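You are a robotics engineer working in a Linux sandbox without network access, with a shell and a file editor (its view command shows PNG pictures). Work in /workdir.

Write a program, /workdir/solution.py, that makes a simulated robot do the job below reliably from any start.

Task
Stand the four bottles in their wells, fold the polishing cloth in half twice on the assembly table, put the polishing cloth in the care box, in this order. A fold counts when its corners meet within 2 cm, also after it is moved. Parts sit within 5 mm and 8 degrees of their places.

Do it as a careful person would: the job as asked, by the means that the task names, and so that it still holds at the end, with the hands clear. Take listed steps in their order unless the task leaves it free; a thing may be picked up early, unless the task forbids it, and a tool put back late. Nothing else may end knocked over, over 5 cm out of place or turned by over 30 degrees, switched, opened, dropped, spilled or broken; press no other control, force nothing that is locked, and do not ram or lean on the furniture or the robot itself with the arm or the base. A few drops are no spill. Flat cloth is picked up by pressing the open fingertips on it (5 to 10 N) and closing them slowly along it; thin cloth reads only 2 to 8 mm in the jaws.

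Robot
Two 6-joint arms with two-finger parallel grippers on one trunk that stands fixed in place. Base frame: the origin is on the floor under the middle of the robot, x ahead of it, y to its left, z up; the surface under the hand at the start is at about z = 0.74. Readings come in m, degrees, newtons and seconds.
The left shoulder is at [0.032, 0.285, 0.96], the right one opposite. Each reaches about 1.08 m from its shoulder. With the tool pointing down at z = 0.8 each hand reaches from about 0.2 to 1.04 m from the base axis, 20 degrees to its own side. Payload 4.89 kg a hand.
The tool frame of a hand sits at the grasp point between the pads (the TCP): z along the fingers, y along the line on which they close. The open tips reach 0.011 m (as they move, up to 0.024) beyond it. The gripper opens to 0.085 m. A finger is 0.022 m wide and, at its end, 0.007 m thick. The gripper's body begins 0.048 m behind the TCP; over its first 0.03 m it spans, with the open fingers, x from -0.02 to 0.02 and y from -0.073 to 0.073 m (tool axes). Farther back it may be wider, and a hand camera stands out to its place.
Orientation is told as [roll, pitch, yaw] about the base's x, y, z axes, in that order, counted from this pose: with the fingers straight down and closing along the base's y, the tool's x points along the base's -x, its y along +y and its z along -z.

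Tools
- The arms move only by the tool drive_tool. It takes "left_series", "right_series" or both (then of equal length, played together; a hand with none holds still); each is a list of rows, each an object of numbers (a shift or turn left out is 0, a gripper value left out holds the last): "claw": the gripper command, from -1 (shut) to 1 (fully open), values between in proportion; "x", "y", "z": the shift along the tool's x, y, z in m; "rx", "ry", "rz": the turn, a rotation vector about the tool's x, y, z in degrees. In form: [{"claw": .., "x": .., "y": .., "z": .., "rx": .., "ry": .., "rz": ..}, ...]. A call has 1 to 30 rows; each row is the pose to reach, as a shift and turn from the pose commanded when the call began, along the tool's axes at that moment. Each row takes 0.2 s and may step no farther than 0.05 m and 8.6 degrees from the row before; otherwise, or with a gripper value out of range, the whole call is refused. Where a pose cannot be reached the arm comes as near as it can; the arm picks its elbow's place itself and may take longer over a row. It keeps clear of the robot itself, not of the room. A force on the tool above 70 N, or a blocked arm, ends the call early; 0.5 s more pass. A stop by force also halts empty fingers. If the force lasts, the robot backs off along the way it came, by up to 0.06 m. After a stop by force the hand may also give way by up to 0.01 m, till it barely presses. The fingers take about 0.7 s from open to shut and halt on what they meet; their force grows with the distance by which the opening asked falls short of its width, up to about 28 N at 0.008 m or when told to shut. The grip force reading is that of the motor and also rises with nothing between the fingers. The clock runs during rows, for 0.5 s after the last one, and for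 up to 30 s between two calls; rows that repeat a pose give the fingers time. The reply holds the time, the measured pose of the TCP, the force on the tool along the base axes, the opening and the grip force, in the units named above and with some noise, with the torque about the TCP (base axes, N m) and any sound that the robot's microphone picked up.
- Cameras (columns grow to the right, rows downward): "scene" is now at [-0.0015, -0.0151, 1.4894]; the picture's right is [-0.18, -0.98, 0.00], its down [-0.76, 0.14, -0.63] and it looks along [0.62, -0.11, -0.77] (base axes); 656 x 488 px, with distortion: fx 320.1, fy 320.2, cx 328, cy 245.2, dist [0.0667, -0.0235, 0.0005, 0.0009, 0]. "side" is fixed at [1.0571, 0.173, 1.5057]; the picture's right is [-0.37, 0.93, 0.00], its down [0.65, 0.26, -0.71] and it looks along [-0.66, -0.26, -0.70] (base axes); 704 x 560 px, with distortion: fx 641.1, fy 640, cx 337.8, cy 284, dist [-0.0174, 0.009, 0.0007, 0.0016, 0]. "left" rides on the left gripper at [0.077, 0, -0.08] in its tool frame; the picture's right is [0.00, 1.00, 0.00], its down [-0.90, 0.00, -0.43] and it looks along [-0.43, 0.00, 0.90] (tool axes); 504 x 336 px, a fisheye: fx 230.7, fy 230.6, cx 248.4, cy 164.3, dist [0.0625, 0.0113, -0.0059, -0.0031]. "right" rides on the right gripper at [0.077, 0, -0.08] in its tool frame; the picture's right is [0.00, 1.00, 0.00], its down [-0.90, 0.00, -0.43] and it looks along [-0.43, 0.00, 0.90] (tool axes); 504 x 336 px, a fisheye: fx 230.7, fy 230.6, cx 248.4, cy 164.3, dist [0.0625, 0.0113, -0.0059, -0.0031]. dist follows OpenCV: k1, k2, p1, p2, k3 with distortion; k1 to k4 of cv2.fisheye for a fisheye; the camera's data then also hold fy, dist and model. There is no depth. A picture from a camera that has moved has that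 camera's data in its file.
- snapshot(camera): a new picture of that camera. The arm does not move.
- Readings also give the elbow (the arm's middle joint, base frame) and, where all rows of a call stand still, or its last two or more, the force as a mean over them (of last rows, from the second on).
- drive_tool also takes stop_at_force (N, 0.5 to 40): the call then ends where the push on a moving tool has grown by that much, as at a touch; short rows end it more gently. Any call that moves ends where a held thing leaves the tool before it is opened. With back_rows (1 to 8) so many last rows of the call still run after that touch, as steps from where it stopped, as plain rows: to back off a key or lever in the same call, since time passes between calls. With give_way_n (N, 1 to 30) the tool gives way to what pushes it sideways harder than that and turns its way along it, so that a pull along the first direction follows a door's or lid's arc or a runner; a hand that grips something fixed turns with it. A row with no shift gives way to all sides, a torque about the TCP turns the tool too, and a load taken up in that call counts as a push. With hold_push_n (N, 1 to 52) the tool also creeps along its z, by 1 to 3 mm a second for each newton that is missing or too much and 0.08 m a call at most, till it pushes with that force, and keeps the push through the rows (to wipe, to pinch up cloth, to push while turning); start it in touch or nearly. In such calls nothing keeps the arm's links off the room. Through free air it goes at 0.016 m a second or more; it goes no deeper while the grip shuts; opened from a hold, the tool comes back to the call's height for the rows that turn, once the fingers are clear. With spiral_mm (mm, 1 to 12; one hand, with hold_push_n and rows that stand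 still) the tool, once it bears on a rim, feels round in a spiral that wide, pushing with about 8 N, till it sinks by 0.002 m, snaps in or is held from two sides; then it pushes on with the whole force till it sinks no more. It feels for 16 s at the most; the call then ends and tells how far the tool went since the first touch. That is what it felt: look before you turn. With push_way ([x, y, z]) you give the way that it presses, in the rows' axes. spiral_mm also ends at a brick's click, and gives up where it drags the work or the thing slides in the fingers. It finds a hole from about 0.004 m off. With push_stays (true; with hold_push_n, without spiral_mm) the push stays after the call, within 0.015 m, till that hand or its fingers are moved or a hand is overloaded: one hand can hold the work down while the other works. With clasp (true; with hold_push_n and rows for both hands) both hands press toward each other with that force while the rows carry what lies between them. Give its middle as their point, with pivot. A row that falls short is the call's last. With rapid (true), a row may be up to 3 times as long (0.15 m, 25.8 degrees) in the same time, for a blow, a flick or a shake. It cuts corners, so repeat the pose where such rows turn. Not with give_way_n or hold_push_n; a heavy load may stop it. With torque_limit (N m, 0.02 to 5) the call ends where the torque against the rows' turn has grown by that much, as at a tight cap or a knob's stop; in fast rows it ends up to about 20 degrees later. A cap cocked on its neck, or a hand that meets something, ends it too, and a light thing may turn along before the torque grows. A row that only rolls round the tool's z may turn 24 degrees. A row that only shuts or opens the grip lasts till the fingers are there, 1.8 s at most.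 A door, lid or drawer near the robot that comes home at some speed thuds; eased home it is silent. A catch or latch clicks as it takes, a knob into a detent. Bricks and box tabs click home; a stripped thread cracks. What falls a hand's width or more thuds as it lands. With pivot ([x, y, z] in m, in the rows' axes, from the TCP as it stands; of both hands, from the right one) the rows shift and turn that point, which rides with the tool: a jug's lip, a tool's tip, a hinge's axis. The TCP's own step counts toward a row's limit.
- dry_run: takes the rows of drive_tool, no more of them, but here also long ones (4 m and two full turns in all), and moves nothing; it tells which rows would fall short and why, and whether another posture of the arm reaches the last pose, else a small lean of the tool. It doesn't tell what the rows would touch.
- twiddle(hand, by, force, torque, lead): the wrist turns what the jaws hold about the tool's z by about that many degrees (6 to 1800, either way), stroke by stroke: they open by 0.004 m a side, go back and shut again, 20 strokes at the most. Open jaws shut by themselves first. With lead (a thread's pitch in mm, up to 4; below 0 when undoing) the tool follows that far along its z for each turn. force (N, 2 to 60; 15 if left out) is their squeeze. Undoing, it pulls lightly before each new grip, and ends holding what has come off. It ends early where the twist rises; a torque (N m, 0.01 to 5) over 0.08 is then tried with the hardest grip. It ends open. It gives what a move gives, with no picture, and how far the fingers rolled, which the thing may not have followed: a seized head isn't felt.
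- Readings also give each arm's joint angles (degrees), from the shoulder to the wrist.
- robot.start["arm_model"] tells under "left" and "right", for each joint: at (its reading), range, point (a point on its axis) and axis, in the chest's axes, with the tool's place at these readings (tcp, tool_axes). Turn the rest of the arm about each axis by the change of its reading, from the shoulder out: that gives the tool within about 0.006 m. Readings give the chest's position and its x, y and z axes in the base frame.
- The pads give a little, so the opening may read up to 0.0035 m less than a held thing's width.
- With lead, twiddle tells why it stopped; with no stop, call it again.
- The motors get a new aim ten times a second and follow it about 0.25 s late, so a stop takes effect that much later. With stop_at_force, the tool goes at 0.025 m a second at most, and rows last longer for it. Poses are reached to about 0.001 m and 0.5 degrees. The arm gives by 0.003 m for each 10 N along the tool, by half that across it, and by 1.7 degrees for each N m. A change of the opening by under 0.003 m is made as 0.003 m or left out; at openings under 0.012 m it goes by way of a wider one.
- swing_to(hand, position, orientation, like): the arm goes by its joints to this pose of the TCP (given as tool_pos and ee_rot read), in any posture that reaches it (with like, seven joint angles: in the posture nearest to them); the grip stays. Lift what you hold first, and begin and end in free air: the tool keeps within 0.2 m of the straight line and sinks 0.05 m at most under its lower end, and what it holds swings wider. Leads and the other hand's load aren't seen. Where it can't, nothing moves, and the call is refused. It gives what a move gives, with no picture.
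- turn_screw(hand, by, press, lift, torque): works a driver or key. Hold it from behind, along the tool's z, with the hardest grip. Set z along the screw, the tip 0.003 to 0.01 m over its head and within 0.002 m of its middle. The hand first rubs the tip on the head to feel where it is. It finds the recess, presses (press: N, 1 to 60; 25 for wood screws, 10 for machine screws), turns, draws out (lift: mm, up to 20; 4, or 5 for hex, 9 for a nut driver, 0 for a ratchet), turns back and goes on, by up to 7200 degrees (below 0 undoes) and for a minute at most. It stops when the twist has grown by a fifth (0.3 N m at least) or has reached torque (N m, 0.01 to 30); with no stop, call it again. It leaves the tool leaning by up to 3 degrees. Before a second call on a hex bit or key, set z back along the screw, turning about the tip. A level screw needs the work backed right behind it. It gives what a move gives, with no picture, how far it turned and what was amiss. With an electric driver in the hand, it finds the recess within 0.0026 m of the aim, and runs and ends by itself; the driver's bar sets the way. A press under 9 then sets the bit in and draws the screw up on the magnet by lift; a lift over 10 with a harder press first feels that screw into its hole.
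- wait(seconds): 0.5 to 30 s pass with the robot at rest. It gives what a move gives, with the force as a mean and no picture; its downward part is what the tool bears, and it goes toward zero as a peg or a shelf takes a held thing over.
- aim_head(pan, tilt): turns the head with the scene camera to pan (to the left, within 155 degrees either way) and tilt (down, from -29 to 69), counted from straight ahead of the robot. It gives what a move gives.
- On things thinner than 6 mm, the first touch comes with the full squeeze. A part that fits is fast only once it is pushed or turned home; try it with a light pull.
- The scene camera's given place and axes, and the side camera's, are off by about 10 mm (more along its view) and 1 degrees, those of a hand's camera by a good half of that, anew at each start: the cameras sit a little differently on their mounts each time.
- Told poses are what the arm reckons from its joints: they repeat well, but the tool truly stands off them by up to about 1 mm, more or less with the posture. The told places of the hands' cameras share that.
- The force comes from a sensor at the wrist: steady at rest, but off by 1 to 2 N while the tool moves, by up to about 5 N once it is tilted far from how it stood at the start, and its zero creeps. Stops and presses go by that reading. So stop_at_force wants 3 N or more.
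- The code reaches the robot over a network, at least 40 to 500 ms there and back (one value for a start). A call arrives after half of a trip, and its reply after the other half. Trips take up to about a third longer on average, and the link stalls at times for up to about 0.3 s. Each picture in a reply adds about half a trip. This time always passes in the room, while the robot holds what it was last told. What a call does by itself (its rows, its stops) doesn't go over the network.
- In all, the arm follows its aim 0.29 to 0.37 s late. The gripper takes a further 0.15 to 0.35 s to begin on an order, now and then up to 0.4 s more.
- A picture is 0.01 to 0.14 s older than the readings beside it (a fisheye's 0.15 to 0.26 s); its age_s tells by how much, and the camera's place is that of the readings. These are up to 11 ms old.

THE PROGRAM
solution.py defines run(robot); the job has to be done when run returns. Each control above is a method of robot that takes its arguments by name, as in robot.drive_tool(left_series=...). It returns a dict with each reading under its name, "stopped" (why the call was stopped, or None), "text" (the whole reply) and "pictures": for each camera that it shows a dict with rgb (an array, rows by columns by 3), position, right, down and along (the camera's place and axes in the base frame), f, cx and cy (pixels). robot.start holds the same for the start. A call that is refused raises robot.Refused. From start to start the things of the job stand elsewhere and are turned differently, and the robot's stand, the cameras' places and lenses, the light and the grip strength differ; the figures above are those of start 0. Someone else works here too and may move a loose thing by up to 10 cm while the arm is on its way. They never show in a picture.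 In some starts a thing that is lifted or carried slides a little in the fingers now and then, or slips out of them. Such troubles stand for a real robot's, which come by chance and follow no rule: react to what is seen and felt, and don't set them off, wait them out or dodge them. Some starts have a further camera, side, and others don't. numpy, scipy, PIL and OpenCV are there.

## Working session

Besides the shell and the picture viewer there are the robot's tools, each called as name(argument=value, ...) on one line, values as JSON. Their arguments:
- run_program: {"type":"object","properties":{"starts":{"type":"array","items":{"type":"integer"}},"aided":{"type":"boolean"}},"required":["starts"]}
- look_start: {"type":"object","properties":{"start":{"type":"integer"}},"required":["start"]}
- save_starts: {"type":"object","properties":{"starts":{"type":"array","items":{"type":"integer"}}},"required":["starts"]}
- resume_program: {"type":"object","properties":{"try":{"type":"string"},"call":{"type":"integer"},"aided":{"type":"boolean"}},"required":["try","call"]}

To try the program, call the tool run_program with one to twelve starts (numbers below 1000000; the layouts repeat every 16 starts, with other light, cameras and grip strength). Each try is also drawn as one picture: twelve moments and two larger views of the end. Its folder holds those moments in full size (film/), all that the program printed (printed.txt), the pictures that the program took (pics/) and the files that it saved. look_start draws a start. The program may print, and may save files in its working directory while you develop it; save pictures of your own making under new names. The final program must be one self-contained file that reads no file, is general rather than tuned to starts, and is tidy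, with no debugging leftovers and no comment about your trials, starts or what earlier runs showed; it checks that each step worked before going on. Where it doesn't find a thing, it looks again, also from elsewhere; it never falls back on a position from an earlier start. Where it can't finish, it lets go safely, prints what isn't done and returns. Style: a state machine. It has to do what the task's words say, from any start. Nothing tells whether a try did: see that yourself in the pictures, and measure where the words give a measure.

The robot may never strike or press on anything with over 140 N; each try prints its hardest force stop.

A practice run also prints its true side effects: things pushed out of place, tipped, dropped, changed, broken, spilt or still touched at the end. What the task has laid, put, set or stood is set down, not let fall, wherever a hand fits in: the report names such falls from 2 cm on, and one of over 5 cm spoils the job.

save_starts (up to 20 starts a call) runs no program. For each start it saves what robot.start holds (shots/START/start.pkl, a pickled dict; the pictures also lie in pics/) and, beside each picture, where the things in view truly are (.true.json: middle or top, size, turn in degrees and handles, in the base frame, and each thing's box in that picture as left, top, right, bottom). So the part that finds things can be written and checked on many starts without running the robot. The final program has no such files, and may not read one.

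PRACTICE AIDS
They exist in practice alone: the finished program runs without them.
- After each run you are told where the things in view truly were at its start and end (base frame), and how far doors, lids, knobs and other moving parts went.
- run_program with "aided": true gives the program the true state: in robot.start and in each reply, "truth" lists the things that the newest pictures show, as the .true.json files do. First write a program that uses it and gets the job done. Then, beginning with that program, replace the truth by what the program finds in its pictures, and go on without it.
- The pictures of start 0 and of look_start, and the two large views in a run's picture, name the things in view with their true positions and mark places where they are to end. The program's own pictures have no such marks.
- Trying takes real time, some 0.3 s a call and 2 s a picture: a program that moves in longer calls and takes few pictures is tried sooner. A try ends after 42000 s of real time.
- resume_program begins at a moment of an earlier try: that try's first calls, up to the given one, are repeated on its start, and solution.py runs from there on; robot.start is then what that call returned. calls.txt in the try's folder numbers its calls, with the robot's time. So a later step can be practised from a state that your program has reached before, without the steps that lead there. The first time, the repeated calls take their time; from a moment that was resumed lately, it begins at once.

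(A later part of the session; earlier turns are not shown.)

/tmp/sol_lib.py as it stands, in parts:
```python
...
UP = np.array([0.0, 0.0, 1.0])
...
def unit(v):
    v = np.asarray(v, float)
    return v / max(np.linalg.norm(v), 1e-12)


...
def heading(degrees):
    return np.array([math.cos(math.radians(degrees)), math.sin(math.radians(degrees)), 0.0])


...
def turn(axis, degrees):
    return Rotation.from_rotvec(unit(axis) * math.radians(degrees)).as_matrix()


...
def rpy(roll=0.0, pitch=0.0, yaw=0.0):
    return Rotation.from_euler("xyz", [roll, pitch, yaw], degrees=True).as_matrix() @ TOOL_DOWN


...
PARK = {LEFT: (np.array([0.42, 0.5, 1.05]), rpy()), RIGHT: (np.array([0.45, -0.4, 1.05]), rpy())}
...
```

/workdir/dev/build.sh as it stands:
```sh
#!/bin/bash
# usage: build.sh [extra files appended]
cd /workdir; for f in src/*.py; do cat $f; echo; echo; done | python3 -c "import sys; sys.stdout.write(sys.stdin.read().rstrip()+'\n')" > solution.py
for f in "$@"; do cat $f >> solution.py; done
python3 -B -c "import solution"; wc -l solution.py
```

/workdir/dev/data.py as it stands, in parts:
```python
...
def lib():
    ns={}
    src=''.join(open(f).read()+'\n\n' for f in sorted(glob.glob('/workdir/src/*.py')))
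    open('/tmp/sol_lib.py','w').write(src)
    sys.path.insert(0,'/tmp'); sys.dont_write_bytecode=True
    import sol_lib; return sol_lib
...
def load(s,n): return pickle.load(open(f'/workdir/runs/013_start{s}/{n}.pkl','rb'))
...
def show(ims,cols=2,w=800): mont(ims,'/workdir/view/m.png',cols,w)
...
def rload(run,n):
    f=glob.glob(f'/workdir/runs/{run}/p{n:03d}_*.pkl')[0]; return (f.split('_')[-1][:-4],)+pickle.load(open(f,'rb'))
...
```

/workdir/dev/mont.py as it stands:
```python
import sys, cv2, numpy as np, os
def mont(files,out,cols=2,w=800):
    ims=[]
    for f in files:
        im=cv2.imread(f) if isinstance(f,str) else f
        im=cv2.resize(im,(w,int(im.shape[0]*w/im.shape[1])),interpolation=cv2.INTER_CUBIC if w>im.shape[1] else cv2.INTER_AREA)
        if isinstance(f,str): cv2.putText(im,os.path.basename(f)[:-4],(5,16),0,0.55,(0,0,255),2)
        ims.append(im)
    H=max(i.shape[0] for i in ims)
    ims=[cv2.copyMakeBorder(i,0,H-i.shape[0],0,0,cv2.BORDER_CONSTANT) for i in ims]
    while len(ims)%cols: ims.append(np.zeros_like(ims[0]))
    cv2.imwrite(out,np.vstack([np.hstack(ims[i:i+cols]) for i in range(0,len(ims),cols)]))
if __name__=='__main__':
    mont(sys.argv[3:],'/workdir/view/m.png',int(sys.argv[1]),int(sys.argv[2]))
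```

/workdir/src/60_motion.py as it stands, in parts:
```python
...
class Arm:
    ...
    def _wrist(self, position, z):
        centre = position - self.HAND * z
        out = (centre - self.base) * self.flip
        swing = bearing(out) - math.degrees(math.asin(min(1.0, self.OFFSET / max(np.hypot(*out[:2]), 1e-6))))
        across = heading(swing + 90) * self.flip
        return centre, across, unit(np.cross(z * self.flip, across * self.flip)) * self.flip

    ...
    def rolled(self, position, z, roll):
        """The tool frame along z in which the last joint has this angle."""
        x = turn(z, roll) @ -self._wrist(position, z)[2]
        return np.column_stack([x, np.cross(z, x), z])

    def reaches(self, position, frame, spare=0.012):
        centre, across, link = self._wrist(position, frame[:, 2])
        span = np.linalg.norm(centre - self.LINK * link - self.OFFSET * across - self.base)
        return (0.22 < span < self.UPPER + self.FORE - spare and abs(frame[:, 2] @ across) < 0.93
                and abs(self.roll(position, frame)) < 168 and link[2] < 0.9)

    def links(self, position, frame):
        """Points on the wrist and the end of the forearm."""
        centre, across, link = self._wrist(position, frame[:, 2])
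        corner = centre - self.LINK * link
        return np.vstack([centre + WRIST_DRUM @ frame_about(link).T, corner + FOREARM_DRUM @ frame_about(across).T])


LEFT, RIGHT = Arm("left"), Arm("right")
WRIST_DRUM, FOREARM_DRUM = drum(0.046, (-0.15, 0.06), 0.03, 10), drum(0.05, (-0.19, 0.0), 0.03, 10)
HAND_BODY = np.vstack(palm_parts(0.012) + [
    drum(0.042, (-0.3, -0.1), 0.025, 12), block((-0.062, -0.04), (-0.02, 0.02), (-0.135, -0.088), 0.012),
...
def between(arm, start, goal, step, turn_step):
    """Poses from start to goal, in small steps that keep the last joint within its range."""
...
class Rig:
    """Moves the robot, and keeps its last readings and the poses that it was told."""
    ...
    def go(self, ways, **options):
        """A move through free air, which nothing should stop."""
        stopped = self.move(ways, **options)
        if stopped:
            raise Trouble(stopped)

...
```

View /workdir/runs/064_start42/film.png

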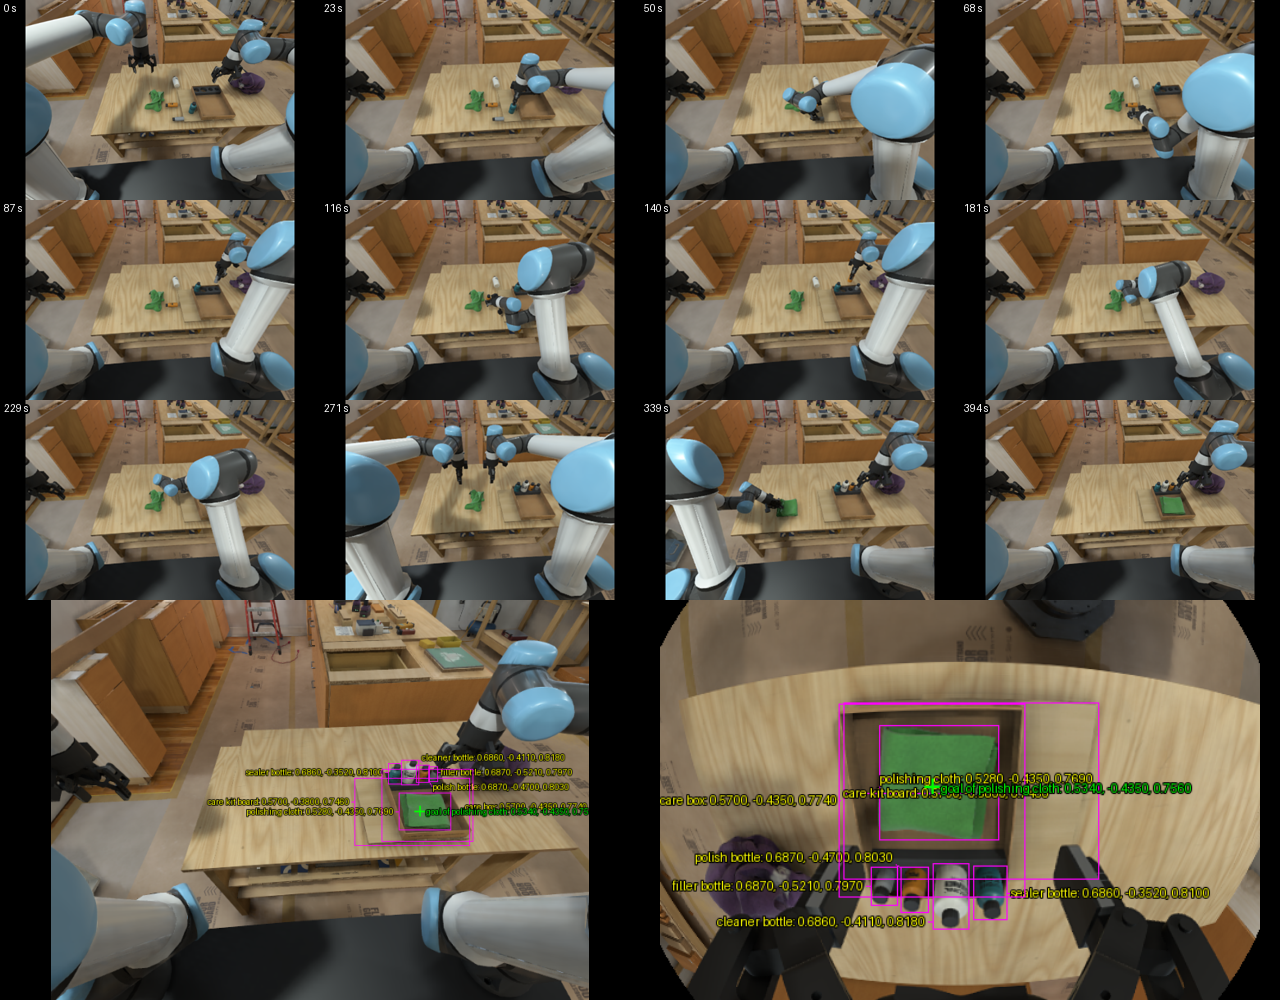

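```bash
cd /workdir; python3 - <<'E'
import pickle,glob,numpy as np
s=pickle.load(open(sorted(glob.glob('shots/*/start.pkl'))[0],'rb'))
for h in('right','left'):
    m=s['arm_model'][h]
    print(h, m.keys() if isinstance(m,dict) else len(m))
    for j in (m['joints'] if isinstance(m,dict) and 'joints' in m else m): print('  ',j if not isinstance(j,str) else (j,m[j]))
import sys; sys.path.insert(0,'dev')
from data import *
# joint extremes in all runs
J=[]
for f in glob.glob('runs/0[56]*/p*.pkl')+glob.glob('runs/01[45]*/p*.pkl'):
    l=pickle.load(open(f,'rb'))[2]
    J.append(l['right_joint angles']+l['left_joint angles'])
J=np.array(J); print(J.min(0)); print(J.max(0)); print(np.sort(J[:,4])[-12:],np.sort(J[:,11])[-8:])
E
grep -n "" runs/064_start42/calls.txt | sed -n 1,3p; ls runs/064_start42 | grep -v pkl
```

```text
right dict_keys(['at', 'range', 'point', 'axis', 'slides', 'tcp', 'tool_axes'])
   ('at', [-2.46, 6.46, 0.0, 102.83, 109.26, 90.02, -2.42])
   ('range', [[-170.0, 170.0], [-95.0, 112.0], [0.0, 0.0], [2.0, 164.0], [-66.0, 273.0], [-170.0, 170.0], [-175.0, 175.0]])
   ('point', [[0.06, -0.42, 0.0], [0.0659, -0.2821, 0.0], [0.0659, -0.2821, 0.0], [0.1081, -0.4151, 0.4223], [0.4777, -0.4309, 0.2928], [0.4832, -0.304, 0.2928], [0.583, -0.3084, 0.1927]])
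   ('axis', [[0.0, 0.0, 1.0], [0.0429, 0.9991, 0.0], [0.0, 0.0, 0.0], [0.0429, 0.9991, 0.0], [-0.0429, -0.9991, 0.0], [-0.9991, 0.0429, 0.0006], [-0.0006, -0.0004, -1.0]])
   ('slides', [False, False, False, False, False, False, False])
   ('tcp', [0.5829, -0.3084, 0.0507])
   ('tool_axes', [[-1.0, 0.0006, 0.0006], [0.0006, 1.0, -0.0004], [-0.0006, -0.0004, -1.0]])
left dict_keys(['at', 'range', 'point', 'axis', 'slides', 'tcp', 'tool_axes'])
   ('at', [11.61, 16.98, 0.0, 81.12, 98.12, 90.0, 11.57])
   ('range', [[-170.0, 170.0], [-95.0, 112.0], [0.0, 0.0], [2.0, 164.0], [-66.0, 273.0], [-170.0, 170.0], [-175.0, 175.0]])
   ('point', [[0.06, 0.42, 0.0], [0.0322, 0.2848, 0.0], [0.0322, 0.2848, 0.0], [0.1802, 0.3882, 0.4065], [0.5603, 0.31, 0.3512], [0.5347, 0.1856, 0.3512], [0.6327, 0.1655, 0.2513]])
   ('axis', [[0.0, 0.0, -1.0], [0.2013, 0.9795, 0.0], [0.0, 0.0, 0.0], [0.2013, 0.9795, 0.0], [-0.2013, -0.9795, 0.0], [0.9795, -0.2013, 0.0003], [-0.0003, 0.0001, 1.0]])
   ('slides', [False, False, False, False, False, False, False])
   ('tcp', [0.6328, 0.1655, 0.1092])
   ('tool_axes', [[-1.0, 0.0008, -0.0003], [0.0008, 1.0, -0.0001], [0.0003, -0.0001, -1.0]])
[ -29.9  -16.4    0.    13.    58.8   42.  -160.   -34.1  -19.8    0.    45.    71.7   52.9 -136.9]
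[ 61.5  73.7   0.  157.8 244.3 153.3 111.6  52.4  61.    0.  148.6 218.9 123.4 165.9]
[223.6 224.9 224.9 231.9 237.4 237.4 237.5 237.5 237.6 237.6 244.3 244.3] [213.8 213.8 215.6 215.6 216.  216.  218.9 218.9]
1:1 2.2 s drive_tool
2:2 2.2 s snapshot
3:3 2.3 s snapshot
calls.txt
film
film.png
pics
printed.txt
solution.py
```

```bash
cd /workdir; python3 - <<'E'
import sys; sys.path.insert(0,'/workdir/dev')
from data import *
a=cv2.imread('runs/064_start42/film/07_181s.png'); print(a.shape)
ims=[a]+[rload('064_start42',n)[1]['rgb'][...,::-1].copy() for n in (29,30,36)]
show(ims,2,800)
E
```

```text
(400, 640, 3)
```

View /workdir/view/m.png

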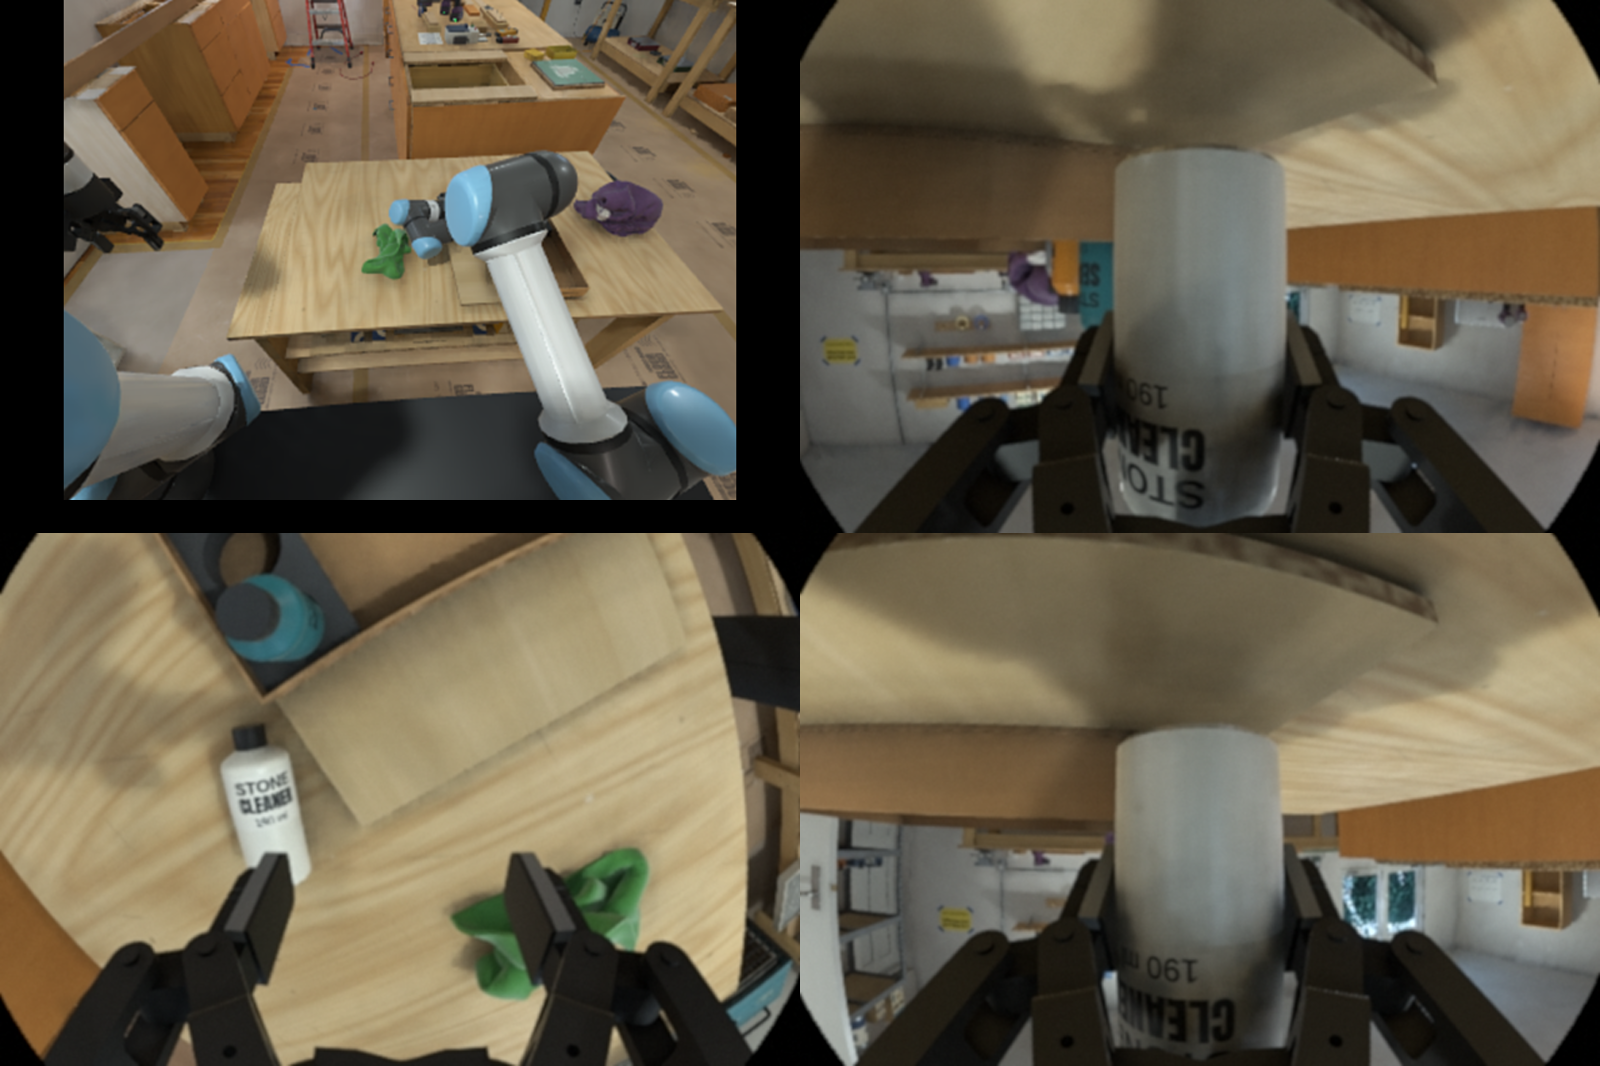

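```bash
cd /workdir; cat > dev/queue/m1.q <<'E'
def show(r): print({k: r[k] for k in ('time_s','right_tool_pos','right_ee_rot','right_joint angles','right_force','right_gripper_width')}, r.get('stopped'))
def PROG(robot):
    show(robot.start); print(robot.start.get('text'))
    print(robot.dry_run(right_series=[{'claw': 1.0}])['text'])
    print(robot.dry_run(right_series=[{'z': -0.01}])['text'])
    show(robot.wait(seconds=0.5))
    r = robot.drive_tool(right_series=[{'x': 0.0}]); show(r); print(r['text'][:600])
    r = robot.drive_tool(right_series=[{'claw': 0.4}]); show(r); print(r['text'][:600])
    r = robot.drive_tool(right_series=[{'claw': 1.0}]); show(r); print(r['text'][:600])
E
dev/build.sh dev/hooks.py dev/h2.py
```

```text
2376 solution.py
```

resume_program(try="064_start42", call=95, aided=true)

```text
start 42: the program ran to its end; ended at 180 s after 6 calls; force stops 1, the hardest at 300 N; side effects: none; picture: runs/065_start42/film.png
truly, at the start (base frame, m): sealer bottle middle [0.49, -0.268, 0.806], turned -116.0 degrees; cleaner bottle middle [0.829, -0.2, 0.765], turned -88.0 degrees; polish bottle middle [0.561, -0.127, 0.757], turned -1.0 degrees; filler bottle middle [0.434, -0.159, 0.754], turned 180.0 degrees; polishing cloth middle [0.625, -0.009, 0.765], its own corners [[0.7, 0.051, 0.744], [0.635, -0.032, 0.742], [0.55, 0.086, 0.744], [0.711, -0.079, 0.751]], 21% lying open; assembly table top [0.76, -0.24, 0.74], turned -90.0 degrees; care box top [0.534, -0.435, 0.756], turned -90.0 degrees; care box middle [0.57, -0.435, 0.774], turned -90.0 degrees; care kit board middle [0.57, -0.38, 0.746], turned -90.0 degrees
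truly, at the end (base frame, m): sealer bottle middle [0.686, -0.352, 0.81], turned -87.0 degrees; cleaner bottle middle [0.692, -0.25, 0.815], turned -137.0 degrees; polish bottle middle [0.687, -0.47, 0.803], turned -58.0 degrees; filler bottle middle [0.687, -0.521, 0.797], turned 119.0 degrees; polishing cloth middle [0.625, -0.009, 0.765], its own corners [[0.7, 0.051, 0.744], [0.635, -0.032, 0.742], [0.55, 0.086, 0.744], [0.711, -0.079, 0.751]], 21% lying open; assembly table top [0.76, -0.24, 0.74], turned -90.0 degrees; care box top [0.534, -0.435, 0.756], turned -90.0 degrees; care kit board middle [0.57, -0.38, 0.746], turned -90.0 degrees; care box middle [0.57, -0.435, 0.774], turned -90.0 degrees; setting grid middle [0.58, -0.14, 0.436], turned -90.0 degrees; tile kit board middle [0.58, -0.14, 0.429], turned -90.0 degrees; blue tile middle [0.475, -0.33, 0.444], turned -92.0 degrees; yellow tile middle [0.475, -0.41, 0.444], turned -178.0 degrees
1.9, -0.5], 'right_gripper_width': 0.0479} None
time_s: 177.3
left_tool_pos: [0.4198, 0.5001, 1.05]
left_ee_rot: [0.1, -0.1, 0.2]
left_force: [-0.2, -0.6, 0.1]
left_mean force: [-0.11, -0.62, 0.26]
left_moment: [0.1, -0.04, 0.0]
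left_gripper_width: 0.0851
left_grasp_force: 0.0
left_joint angles: [-33.8, -19.7, 0.0, 119.7, 100.2, 90.1, -33.6]
left_elbow: [-0.0551, 0.335, 1.36]
right_tool_pos: [0.6737, -0.2489, 0.8131]
right_ee_rot: [-0.5, -64.8, -57.4]
right_force: [-1.9, -1.9, -0.5]
right_mean force: [-1.85, -2.13, -0.57]
right_moment: [0.07, -0.22, 0.35]
right_gripper_width: 0.0479
right_grasp_force: 41.3
right_joint angles: [23.0, 49.8, 0
{'time_s': 178.6, 'right_tool_pos': [0.6737, -0.2489, 0.8131], 'right_ee_rot': [-0.5, -64.8, -57.4], 'right_joint angles': [23.0, 49.8, 0.0, 103.2, 171.3, 153.3, 69.4], 'right_force': [-2.0, -2.3, -0.5], 'right_gripper_width': 0.0599} None
time_s: 178.6
left_tool_pos: [0.4198, 0.5001, 1.05]
left_ee_rot: [0.1, -0.1, 0.2]
left_force: [-0.1, -0.8, 0.3]
left_mean force: [-0.12, -0.61, 0.23]
left_moment: [0.12, -0.02, 0.0]
left_gripper_width: 0.0851
left_grasp_force: 0.1
left_joint angles: [-33.8, -19.7, 0.0, 119.7, 100.2, 90.1, -33.6]
left_elbow: [-0.0551, 0.335, 1.36]
right_tool_pos: [0.6737, -0.2489, 0.8131]
right_ee_rot: [-0.5, -64.8, -57.4]
right_force: [-2.0, -2.3, -0.5]
right_mean force: [-1.93, -2.15, -0.51]
right_moment: [0.09, -0.18, 0.37]
right_gripper_width: 0.0599
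right_grasp_force: 0.0
right_joint angles: [23.0, 49.8, 0
{'time_s': 180.2, 'right_tool_pos': [0.6989, -0.2563, 0.7832], 'right_ee_rot': [6.0, -64.6, -67.5], 'right_joint angles': [21.6, 54.6, 0.0, 97.5, 167.5, 153.7, 75.7], 'right_force': [13.5, -0.4, -10.8], 'right_gripper_width': 0.0728} stopped in row 1 (right hand): the force on the tool passed its limit at 300 N (the readings are from after the stop); the commanded pose is now the measured one
time_s: 180.2
left_tool_pos: [0.4193, 0.4998, 1.0507]
left_ee_rot: [0.2, -0.2, 0.2]
left_force: [0.4, -1.2, 0.4]
left_mean force: [-0.13, -0.61, 0.24]
left_moment: [0.16, 0.02, 0.01]
left_gripper_width: 0.0851
left_grasp_force: 0.1
left_joint angles: [-33.8, -19.7, 0.0, 119.7, 100.2, 90.0, -33.6]
left_elbow: [-0.0551, 0.334, 1.36]
right_tool_pos: [0.6989, -0.2563, 0.7832]
right_ee_rot: [6.0, -64.6, -67.5]
right_force: [13.5, -0.4, -10.8]
right_mean force: [7.1, -5.48, -9.3]
right_moment: [5.43, 2.21, 3.39]
right_gripper_width: 0.0728
right_grasp_force: 0.0
right_joint angles: [21.6, 54.6, 0.0,
END 00:13:01
```

```bash
cd /workdir; grep -v "^left_\|^right_\|^chest\|^head" runs/065_start42/printed.txt | cut -c1-700
```

```text
QUEUE m1.q 00:12:45
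{'time_s': 175.2, 'right_tool_pos': [0.6736, -0.2489, 0.813], 'right_ee_rot': [-0.5, -64.8, -57.5], 'right_joint angles': [23.0, 49.8, 0.0, 103.2, 171.4, 153.4, 69.4], 'right_force': [-1.7, -2.2, -0.1], 'right_gripper_width': 0.0479} stopped in row 5 (right hand): the force on the tool changed by as much as was asked; the commanded pose now lies on the row's line, as far along as the tool got
time_s: 175.2
right joints allow a turn about the tool's z of: [100.0, -240.0]
stopped in row 5 (right hand): the force on the tool changed by as much as was asked; the commanded pose now lies on the row's line, as far along as the tool got
every row is in reach
right hand would fall short: row 1 (row 1: the arm would meet the robot's body; short by 0.008 m and 0.0 degrees; no clear posture reaches the last pose from here; it does with the tool turned by [-3.0, 5.0, -14.0] degrees about the base axes)
{'time_s': 176.3, 'right_tool_pos': [0.6737, -0.2489, 0.8131], 'right_ee_rot': [-0.5, -64.8, -57.4], 'right_joint angles': [23.0, 49.8, 0.0, 103.2, 171.3, 153.3, 69.4], 'right_force': [-1.8, -2.2, -0.6], 'right_gripper_width': 0.0479} None
{'time_s': 177.3, 'right_tool_pos': [0.6737, -0.2489, 0.8131], 'right_ee_rot': [-0.5, -64.8, -57.4], 'right_joint angles': [23.0, 49.8, 0.0, 103.2, 171.3, 153.3, 69.4], 'right_force': [-1.9, -1.9, -0.5], 'right_gripper_width': 0.0479} None
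time_s: 177.3
{'time_s': 178.6, 'right_tool_pos': [0.6737, -0.2489, 0.8131], 'right_ee_rot': [-0.5, -64.8, -57.4], 'right_joint angles': [23.0, 49.8, 0.0, 103.2, 171.3, 153.3, 69.4], 'right_force': [-2.0, -2.3, -0.5], 'right_gripper_width': 0.0599} None
time_s: 178.6
{'time_s': 180.2, 'right_tool_pos': [0.6989, -0.2563, 0.7832], 'right_ee_rot': [6.0, -64.6, -67.5], 'right_joint angles': [21.6, 54.6, 0.0, 97.5, 167.5, 153.7, 75.7], 'right_force': [13.5, -0.4, -10.8], 'right_gripper_width': 0.0728} stopped in row 1 (right hand): the force on the tool passed its limit at 300 N (the readings are from after the stop); the commanded pose is now the measured one
time_s: 180.2
END 00:13:01
```

```bash
cd /workdir; python3 - <<'E'
p='src/60_motion.py'; s=open(p).read()
s=s.replace('''    def links(self''','''    def self_gap(self, position, frame):
        """How far the open hand is from the forearm's middle line."""
        centre, across, link = self._wrist(position, frame[:, 2])
        end = centre - self.LINK * link - self.OFFSET * across
        span = np.linalg.norm(end - self.base)
        inward = (self.base - end) / span
        bend = math.acos(np.clip((span ** 2 + self.FORE ** 2 - self.UPPER ** 2) / (2 * span * self.FORE), -1, 1))
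        forearm = math.cos(bend) * inward + math.sin(bend) * unit(UP - inward[2] * inward)
        offsets = position + HAND_CORNERS @ frame.T - end
        return np.linalg.norm(offsets - np.clip(offsets @ forearm, 0, self.FORE)[:, None] * forearm, axis=1).min()

    def links(self''')
s=s.replace('''HAND_BODY =''','''HAND_CORNERS = np.array([[0, side * y, z] for side in (1, -1) for y, z in ((0.05, 0.01), (0.073, -0.045), (0.069, -0.095))]
                        + [[0.09, 0, -0.08], [0.1, 0, -0.11], [-0.062, 0, -0.11], [0, 0, -0.06], [0, 0, 0]])
HAND_BODY =''')
open(p,'w').write(s)
E
cat > /tmp/t7.py <<'E'
import sys; sys.path.insert(0,'/workdir/dev')
from data import *
S=lib(); out=[]
for f in glob.glob('runs/0[56]*/p*.pkl')+glob.glob('runs/01[45]*/p*.pkl'):
    l=pickle.load(open(f,'rb'))[2]
    for a in (S.LEFT,S.RIGHT):
        out.append((a.self_gap(np.array(l[a.name+'_tool_pos']),S.rpy(*l[a.name+'_ee_rot'])),f,l[a.name+'_joint angles']))
for o in sorted(out)[:14]: print('%.3f'%o[0],*o[1:])
print(S.RIGHT.self_gap(np.array([0.6736, -0.2489, 0.813]),S.rpy(-0.5, -64.8, -57.5)))
E
python3 /tmp/t7.py
cat > dev/dry.py <<'E'
import pickle,time
def run(robot):
    rig = Rig(robot); rng = np.random.default_rng(1); out = []; t0 = time.time()
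    rig.go({LEFT: [PARK[LEFT]], RIGHT: [(np.array([0.55, -0.25, 1.0]), rpy())]}, pause=1)
    origin, axes = rig.told[RIGHT]
    while len(out) < 450 and time.time() - t0 < 800:
        kind = len(out) % 3
        while True:
            p = rng.uniform([0.25, -0.6, 0.76], [0.95, 0.2, 0.95 if kind < 2 else 0.85])
            z = turn(heading(rng.uniform(0, 360)), rng.uniform(0, 72)) @ -UP
            fr = RIGHT.rolled(p, z, rng.uniform(-165, 165))
            if not RIGHT.reaches(p, fr): continue
            c = RIGHT._wrist(p, z)[0]
            if kind == 0 and RIGHT.self_gap(p, fr) < 0.11 or kind == 1 or kind == 2 and c[0] < 0.3: break
        way, n = between(RIGHT, (origin, axes), (p, fr), 0.2, 30.0); n = max(n, 3)
        rows = []
        for i in range(n):
            q, f = way((i + 1) / n)
            rows.append(dict(zip(("x", "y", "z", "rx", "ry", "rz"), map(float, [*(q - origin) @ axes, *Rotation.from_matrix(axes.T @ f).as_rotvec(degrees=True)]))))
        try: text = robot.dry_run(right_series=rows)['text']
        except robot.Refused as e: text = 'REFUSED %s' % e
        out.append((p, fr, [way((i + 1) / n) for i in range(n)], text))
    pickle.dump(out, open('dry.pkl', 'wb')); print(len(out), time.time() - t0)
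E
dev/build.sh dev/dry.py
```

```text
0.059 runs/064_start42/p029_right.pkl [23.0, 46.6, 0.0, 103.7, 168.5, 153.3, 69.6]
0.076 runs/059_start37/p007_left.pkl [51.5, 27.2, 0.0, 144.3, 203.4, 123.4, -48.6]
0.076 runs/059_start37/p008_right.pkl [51.5, 27.2, 0.0, 144.3, 203.4, 123.4, -48.6]
0.077 runs/063_start60/p025_right.pkl [41.7, 24.0, 0.0, 121.5, 124.5, 125.1, -56.1]
0.077 runs/063_start60/p024_right.pkl [41.8, 22.2, 0.0, 121.0, 121.7, 124.8, -55.4]
0.077 runs/061_start37/p007_left.pkl [50.8, 26.7, 0.0, 142.1, 201.0, 122.9, -49.4]
0.077 runs/061_start37/p008_right.pkl [50.8, 26.7, 0.0, 142.1, 201.0, 122.9, -49.4]
0.078 runs/058_start37/p007_left.pkl [50.1, 26.9, 0.0, 143.1, 202.9, 122.6, -50.2]
0.078 runs/058_start37/p008_right.pkl [50.1, 26.9, 0.0, 143.1, 202.9, 122.6, -50.2]
0.078 runs/051_start33/p017_right.pkl [29.4, 34.9, 0.0, 100.9, 113.2, 123.8, -52.8]
0.078 runs/051_start33/p016_right.pkl [29.5, 32.5, 0.0, 100.0, 109.7, 123.7, -52.5]
0.078 runs/064_start35/p017_right.pkl [34.2, 40.0, 0.0, 91.0, 108.3, 123.8, -53.3]
0.078 runs/064_start42/p020_right.pkl [30.3, 40.0, 0.0, 91.2, 108.0, 123.6, -52.1]
0.078 runs/064_start42/p019_right.pkl [30.3, 38.4, 0.0, 90.6, 105.7, 123.6, -52.1]
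0.05893017158630883
2291 solution.py
```

run_program(starts=[42], aided=true)

```text
start 42: the program ran to its end; ended at 33 s after 451 calls; force stops 0; side effects: none; picture: runs/066_start42/film.png
truly, at the start (base frame, m): sealer bottle middle [0.49, -0.268, 0.806], turned -116.0 degrees; cleaner bottle middle [0.829, -0.2, 0.765], turned -88.0 degrees; polish bottle middle [0.561, -0.127, 0.757], turned -1.0 degrees; filler bottle middle [0.434, -0.159, 0.754], turned 180.0 degrees; polishing cloth middle [0.625, -0.009, 0.765], its own corners [[0.7, 0.051, 0.744], [0.635, -0.032, 0.742], [0.55, 0.086, 0.744], [0.711, -0.079, 0.751]], 21% lying open; assembly table top [0.76, -0.24, 0.74], turned -90.0 degrees; care box top [0.534, -0.435, 0.756], turned -90.0 degrees; care box middle [0.57, -0.435, 0.774], turned -90.0 degrees; care kit board middle [0.57, -0.38, 0.746], turned -90.0 degrees
truly, at the end (base frame, m): sealer bottle middle [0.49, -0.268, 0.806], turned -116.0 degrees; cleaner bottle middle [0.829, -0.2, 0.765], turned -88.0 degrees; polish bottle middle [0.561, -0.127, 0.757], turned -1.0 degrees; filler bottle middle [0.434, -0.159, 0.754], turned 180.0 degrees; polishing cloth middle [0.625, -0.009, 0.765], its own corners [[0.7, 0.051, 0.744], [0.635, -0.032, 0.742], [0.55, 0.086, 0.744], [0.711, -0.079, 0.751]], 21% lying open; assembly table top [0.76, -0.24, 0.74], turned -90.0 degrees; care box top [0.534, -0.435, 0.756], turned -90.0 degrees; care kit board middle [0.57, -0.38, 0.746], turned -90.0 degrees; care box middle [0.57, -0.435, 0.774], turned -90.0 degrees
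450 158.7796392440796
```

```bash
cd /workdir && wc -l src/*.py && cat dev/dry.py && cat src/60_motion.py
```

```text
   163 src/10_geometry.py
   117 src/20_gripper.py
    72 src/30_shot.py
   353 src/40_bottles.py
   187 src/50_box.py
   108 src/55_cloth.py
   185 src/60_motion.py
   216 src/70_plan.py
   128 src/75_clothplan.py
   314 src/80_job.py
   330 src/85_clothjob.py
    73 src/99_run.py
  2246 total
import pickle,time
def run(robot):
    rig = Rig(robot); rng = np.random.default_rng(1); out = []; t0 = time.time()
    rig.go({LEFT: [PARK[LEFT]], RIGHT: [(np.array([0.55, -0.25, 1.0]), rpy())]}, pause=1)
    origin, axes = rig.told[RIGHT]
    while len(out) < 450 and time.time() - t0 < 800:
        kind = len(out) % 3
        while True:
            p = rng.uniform([0.25, -0.6, 0.76], [0.95, 0.2, 0.95 if kind < 2 else 0.85])
            z = turn(heading(rng.uniform(0, 360)), rng.uniform(0, 72)) @ -UP
            fr = RIGHT.rolled(p, z, rng.uniform(-165, 165))
            if not RIGHT.reaches(p, fr): continue
            c = RIGHT._wrist(p, z)[0]
            if kind == 0 and RIGHT.self_gap(p, fr) < 0.11 or kind == 1 or kind == 2 and c[0] < 0.3: break
        way, n = between(RIGHT, (origin, axes), (p, fr), 0.2, 30.0); n = max(n, 3)
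        rows = []
        for i in range(n):
            q, f = way((i + 1) / n)
            rows.append(dict(zip(("x", "y", "z", "rx", "ry", "rz"), map(float, [*(q - origin) @ axes, *Rotation.from_matrix(axes.T @ f).as_rotvec(degrees=True)]))))
        try: text = robot.dry_run(right_series=rows)['text']
        except robot.Refused as e: text = 'REFUSED %s' % e
        out.append((p, fr, [way((i + 1) / n) for i in range(n)], text))
    pickle.dump(out, open('dry.pkl', 'wb')); print(len(out), time.time() - t0)
# ---------------------------------------------------------------- the arms

class Arm:
    """The kinematics of one arm; the left one is the mirror image of the right."""

    UPPER, FORE, OFFSET, LINK, HAND = 0.425, 0.392, 0.127, 0.1, 0.242

    def __init__(self, name):
        self.name = name
        self.flip = np.ones(3) if name == "right" else MIRROR
        self.base = np.array([0.06, -0.42, 0.96]) * self.flip

    def _wrist(self, position, z):
        centre = position - self.HAND * z
        out = (centre - self.base) * self.flip
        swing = bearing(out) - math.degrees(math.asin(min(1.0, self.OFFSET / max(np.hypot(*out[:2]), 1e-6))))
        across = heading(swing + 90) * self.flip
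        return centre, across, unit(np.cross(z * self.flip, across * self.flip)) * self.flip

    def roll(self, position, frame):
        """The angle of the last joint."""
        link = self._wrist(position, frame[:, 2])[2]
        return math.degrees(math.atan2(np.cross(-link, frame[:, 0]) @ frame[:, 2], -link @ frame[:, 0]))

    def rolled(self, position, z, roll):
        """The tool frame along z in which the last joint has this angle."""
        x = turn(z, roll) @ -self._wrist(position, z)[2]
        return np.column_stack([x, np.cross(z, x), z])

    def reaches(self, position, frame, spare=0.012):
        centre, across, link = self._wrist(position, frame[:, 2])
        span = np.linalg.norm(centre - self.LINK * link - self.OFFSET * across - self.base)
        return (0.22 < span < self.UPPER + self.FORE - spare and abs(frame[:, 2] @ across) < 0.93
                and abs(self.roll(position, frame)) < 168 and link[2] < 0.9)

    def self_gap(self, position, frame):
        """How far the open hand is from the forearm's middle line."""
        centre, across, link = self._wrist(position, frame[:, 2])
        end = centre - self.LINK * link - self.OFFSET * across
        span = np.linalg.norm(end - self.base)
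        inward = (self.base - end) / span
        bend = math.acos(np.clip((span ** 2 + self.FORE ** 2 - self.UPPER ** 2) / (2 * span * self.FORE), -1, 1))
        forearm = math.cos(bend) * inward + math.sin(bend) * unit(UP - inward[2] * inward)
        offsets = position + HAND_CORNERS @ frame.T - end
        return np.linalg.norm(offsets - np.clip(offsets @ forearm, 0, self.FORE)[:, None] * forearm, axis=1).min()

    def links(self, position, frame):
        """Points on the wrist and the end of the forearm."""
        centre, across, link = self._wrist(position, frame[:, 2])
        corner = centre - self.LINK * link
        return np.vstack([centre + WRIST_DRUM @ frame_about(link).T, corner + FOREARM_DRUM @ frame_about(across).T])


LEFT, RIGHT = Arm("left"), Arm("right")
WRIST_DRUM, FOREARM_DRUM = drum(0.046, (-0.15, 0.06), 0.03, 10), drum(0.05, (-0.19, 0.0), 0.03, 10)
HAND_CORNERS = np.array([[0, side * y, z] for side in (1, -1) for y, z in ((0.05, 0.01), (0.073, -0.045), (0.069, -0.095))]
                        + [[0.09, 0, -0.08], [0.1, 0, -0.11], [-0.062, 0, -0.11], [0, 0, -0.06], [0, 0, 0]])
HAND_BODY = np.vstack(palm_parts(0.012) + [
    drum(0.042, (-0.3, -0.1), 0.025, 12), block((-0.062, -0.04), (-0.02, 0.02), (-0.135, -0.088), 0.012),
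    CAMERA_AT + block((-0.02, 0.02), (-0.018, 0.018), (-0.035, 0.004), 0.012) @ CAMERA_AXES.T])


@functools.lru_cache(maxsize=None)
def finger_points(width):
    return np.vstack(finger_parts(width, 0.011))


def between(arm, start, goal, step, turn_step):
    """Poses from start to goal, in small steps that keep the last joint within its range."""
    (p0, r0), (p1, r1) = start, goal
    spin = Rotation.from_matrix(r0.T @ r1).as_rotvec()
    roll0, roll1 = arm.roll(p0, r0), arm.roll(p1, r1)
    swing = Rotation.from_matrix(turn_onto(r0[:, 2], r1[:, 2])).as_rotvec()

    def direct(s):
        return p0 + s * (p1 - p0), r0 @ Rotation.from_rotvec(s * spin).as_matrix()

    def by_roll(s):
        p = p0 + s * (p1 - p0)
        return p, arm.rolled(p, Rotation.from_rotvec(s * swing).apply(r0[:, 2]), roll0 + s * (roll1 - roll0))

    way = by_roll if math.degrees(np.linalg.norm(spin)) > 35 or abs(roll1 - roll0) > 120 else direct
    probe = [way(s) for s in np.linspace(0, 1, 9)]
    turned = 8 * max(angle_between_frames(a[1], b[1]) for a, b in zip(probe, probe[1:]))
    return way, max(1, math.ceil(np.linalg.norm(p1 - p0) / step), math.ceil(turned / turn_step))


class Trouble(Exception):
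    """A step did not go as planned."""


class Rig:
    """Moves the robot, and keeps its last readings and the poses that it was told."""

    def __init__(self, robot):
        self.robot, self.reply = robot, robot.start
        self.told = {arm: self.pose(arm) for arm in (LEFT, RIGHT)}
        self.fix, self.tint = {}, {}

    def pose(self, arm):
        return np.array(self.reply[arm.name + "_tool_pos"]), rpy(*self.reply[arm.name + "_ee_rot"])

    def force(self, arm):
        return np.array(self.reply[arm.name + "_force"])

    def moment(self, arm):
        return np.array(self.reply[arm.name + "_moment"])

    def width(self, arm):
        return self.reply[arm.name + "_gripper_width"]

    def shifted(self, arm, shift):
        return self.told[arm][0] + shift, self.told[arm][1]

    def rest(self, seconds=0.5):
        self.reply = self.robot.wait(seconds=seconds)

    def play(self, steps, **options):
        """Run, for each arm, a list of (position, frame, opening or None). Gives why it was stopped, or None."""
        for first in range(0, len(next(iter(steps.values()))), 30):
            series = {}
            for arm, poses in steps.items():
                origin, axes = self.told[arm]
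                series[arm.name + "_series"] = rows = []
                for position, frame, opening in poses[first:first + 30]:
                    values = [*(position - origin) @ axes, *Rotation.from_matrix(axes.T @ frame).as_rotvec(degrees=True)]
                    rows.append(dict(zip(("x", "y", "z", "rx", "ry", "rz"), map(float, values))))
                    if opening is not None:
                        rows[-1]["claw"] = float(np.clip(2 * opening / OPEN - 1, -1, 1))
            self.reply = self.robot.drive_tool(**series, **options)
            stopped = self.reply["stopped"]
            for arm, poses in steps.items():
                self.told[arm] = poses[first:first + 30][-1][:2]
                if not stopped and np.linalg.norm(self.pose(arm)[0] - self.told[arm][0]) > 0.012:
                    stopped = f"the {arm.name} hand fell short"
            if stopped:
                self.told.update({arm: self.pose(arm) for arm in steps})
                return stopped
        return None

    def move(self, ways, step=0.045, turn_step=8.0, pause=0, **options):
        """Lead each arm through its waypoints, (position, frame[, opening]), all arms in time with each other."""
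        here, steps = {arm: self.told[arm] for arm in ways}, {arm: [] for arm in ways}
        for goals in zip(*ways.values()):
            legs = [between(arm, here[arm], goal[:2], step, turn_step) for arm, goal in zip(ways, goals)]
            count = max(rows for _, rows in legs)
            if len(goals[0]) < 3 or goals[0][2] is None:
                count *= any(not np.allclose(a, b) for arm, goal in zip(ways, goals) for a, b in zip(here[arm], goal))
            for arm, goal, (way, _) in zip(ways, goals, legs):
                steps[arm] += [(*way((i + 1) / count), goal[2] if len(goal) > 2 else None) for i in range(count)]
                here[arm] = goal[:2]
        return self.play({arm: poses + poses[-1:] * pause for arm, poses in steps.items()}, **options)

    def go(self, ways, **options):
        """A move through free air, which nothing should stop."""
        stopped = self.move(ways, **options)
        if stopped:
            raise Trouble(stopped)

    def trim(self, arm):
        """Take out what is left between the told and the measured pose of a hand at rest in free air."""
        goal, self.told[arm] = self.told[arm], self.pose(arm)
        self.go({arm: [goal]}, pause=1)

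    def press(self, forces):
        """Raise or lower hands that touch something till each reads about this upward force."""
        for _ in range(4):
            excess = {arm: self.force(arm)[2] - force for arm, force in forces.items()}
            if max(map(abs, excess.values())) < 2.5:
                break
            self.move({arm: [self.shifted(arm, np.clip(excess[arm] / 2500, -0.002, 0.008) * UP)] for arm in forces})

    def grip(self, openings, lift=0.0):
        """Set these arms' openings, even if something comes loose on the way."""
        goals = {arm: (*self.shifted(arm, lift * UP), opening) for arm, opening in openings.items()}
        for _ in range(3):
            if not self.play({arm: [goal] for arm, goal in goals.items()}):
                return
            goals = {arm: (*self.told[arm], opening) for arm, opening in openings.items()}

    def picture(self, arm):
        return self.robot.snapshot(camera=arm.name)["pictures"][arm.name]

    def shot(self, arm, picture=None):
        return Shot(picture or self.picture(arm), self.fix[arm], self.tint[arm], self.width(arm))
```

```bash
cd /workdir && python3 -c "
import pickle,collections,re
d=pickle.load(open('runs/066_start42/dry.pkl','rb'))
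print(len(d))
c=collections.Counter()
for p,f,path,t in d[:8]: print(p,len(path),t[:600]);print('---')
"
```

```text
450
[ 0.32414487 -0.09347204  0.83228061] 4 every row is in reach
---
[ 0.7385255  -0.49706143  0.83148532] 3 every row is in reach
---
[0.30264778 0.17029166 0.80860101] 3 every row is in reach
---
[ 0.37206873 -0.21183683  0.83149649] 7 right hand would fall short: row 7 (row 7: joint 6 at its end (1 is at the shoulder); short by 0.003 m and 24.0 degrees; another posture of the arm reaches the last pose)
---
[ 0.83316634 -0.55866085  0.91724308] 4 every row is in reach
---
[ 0.32285812 -0.28501983  0.7723471 ] 7 every row is in reach
---
[0.36660822 0.13242912 0.78987786] 4 every row is in reach
---
[0.63760725 0.14077133 0.7603908 ] 3 every row is in reach
---
```

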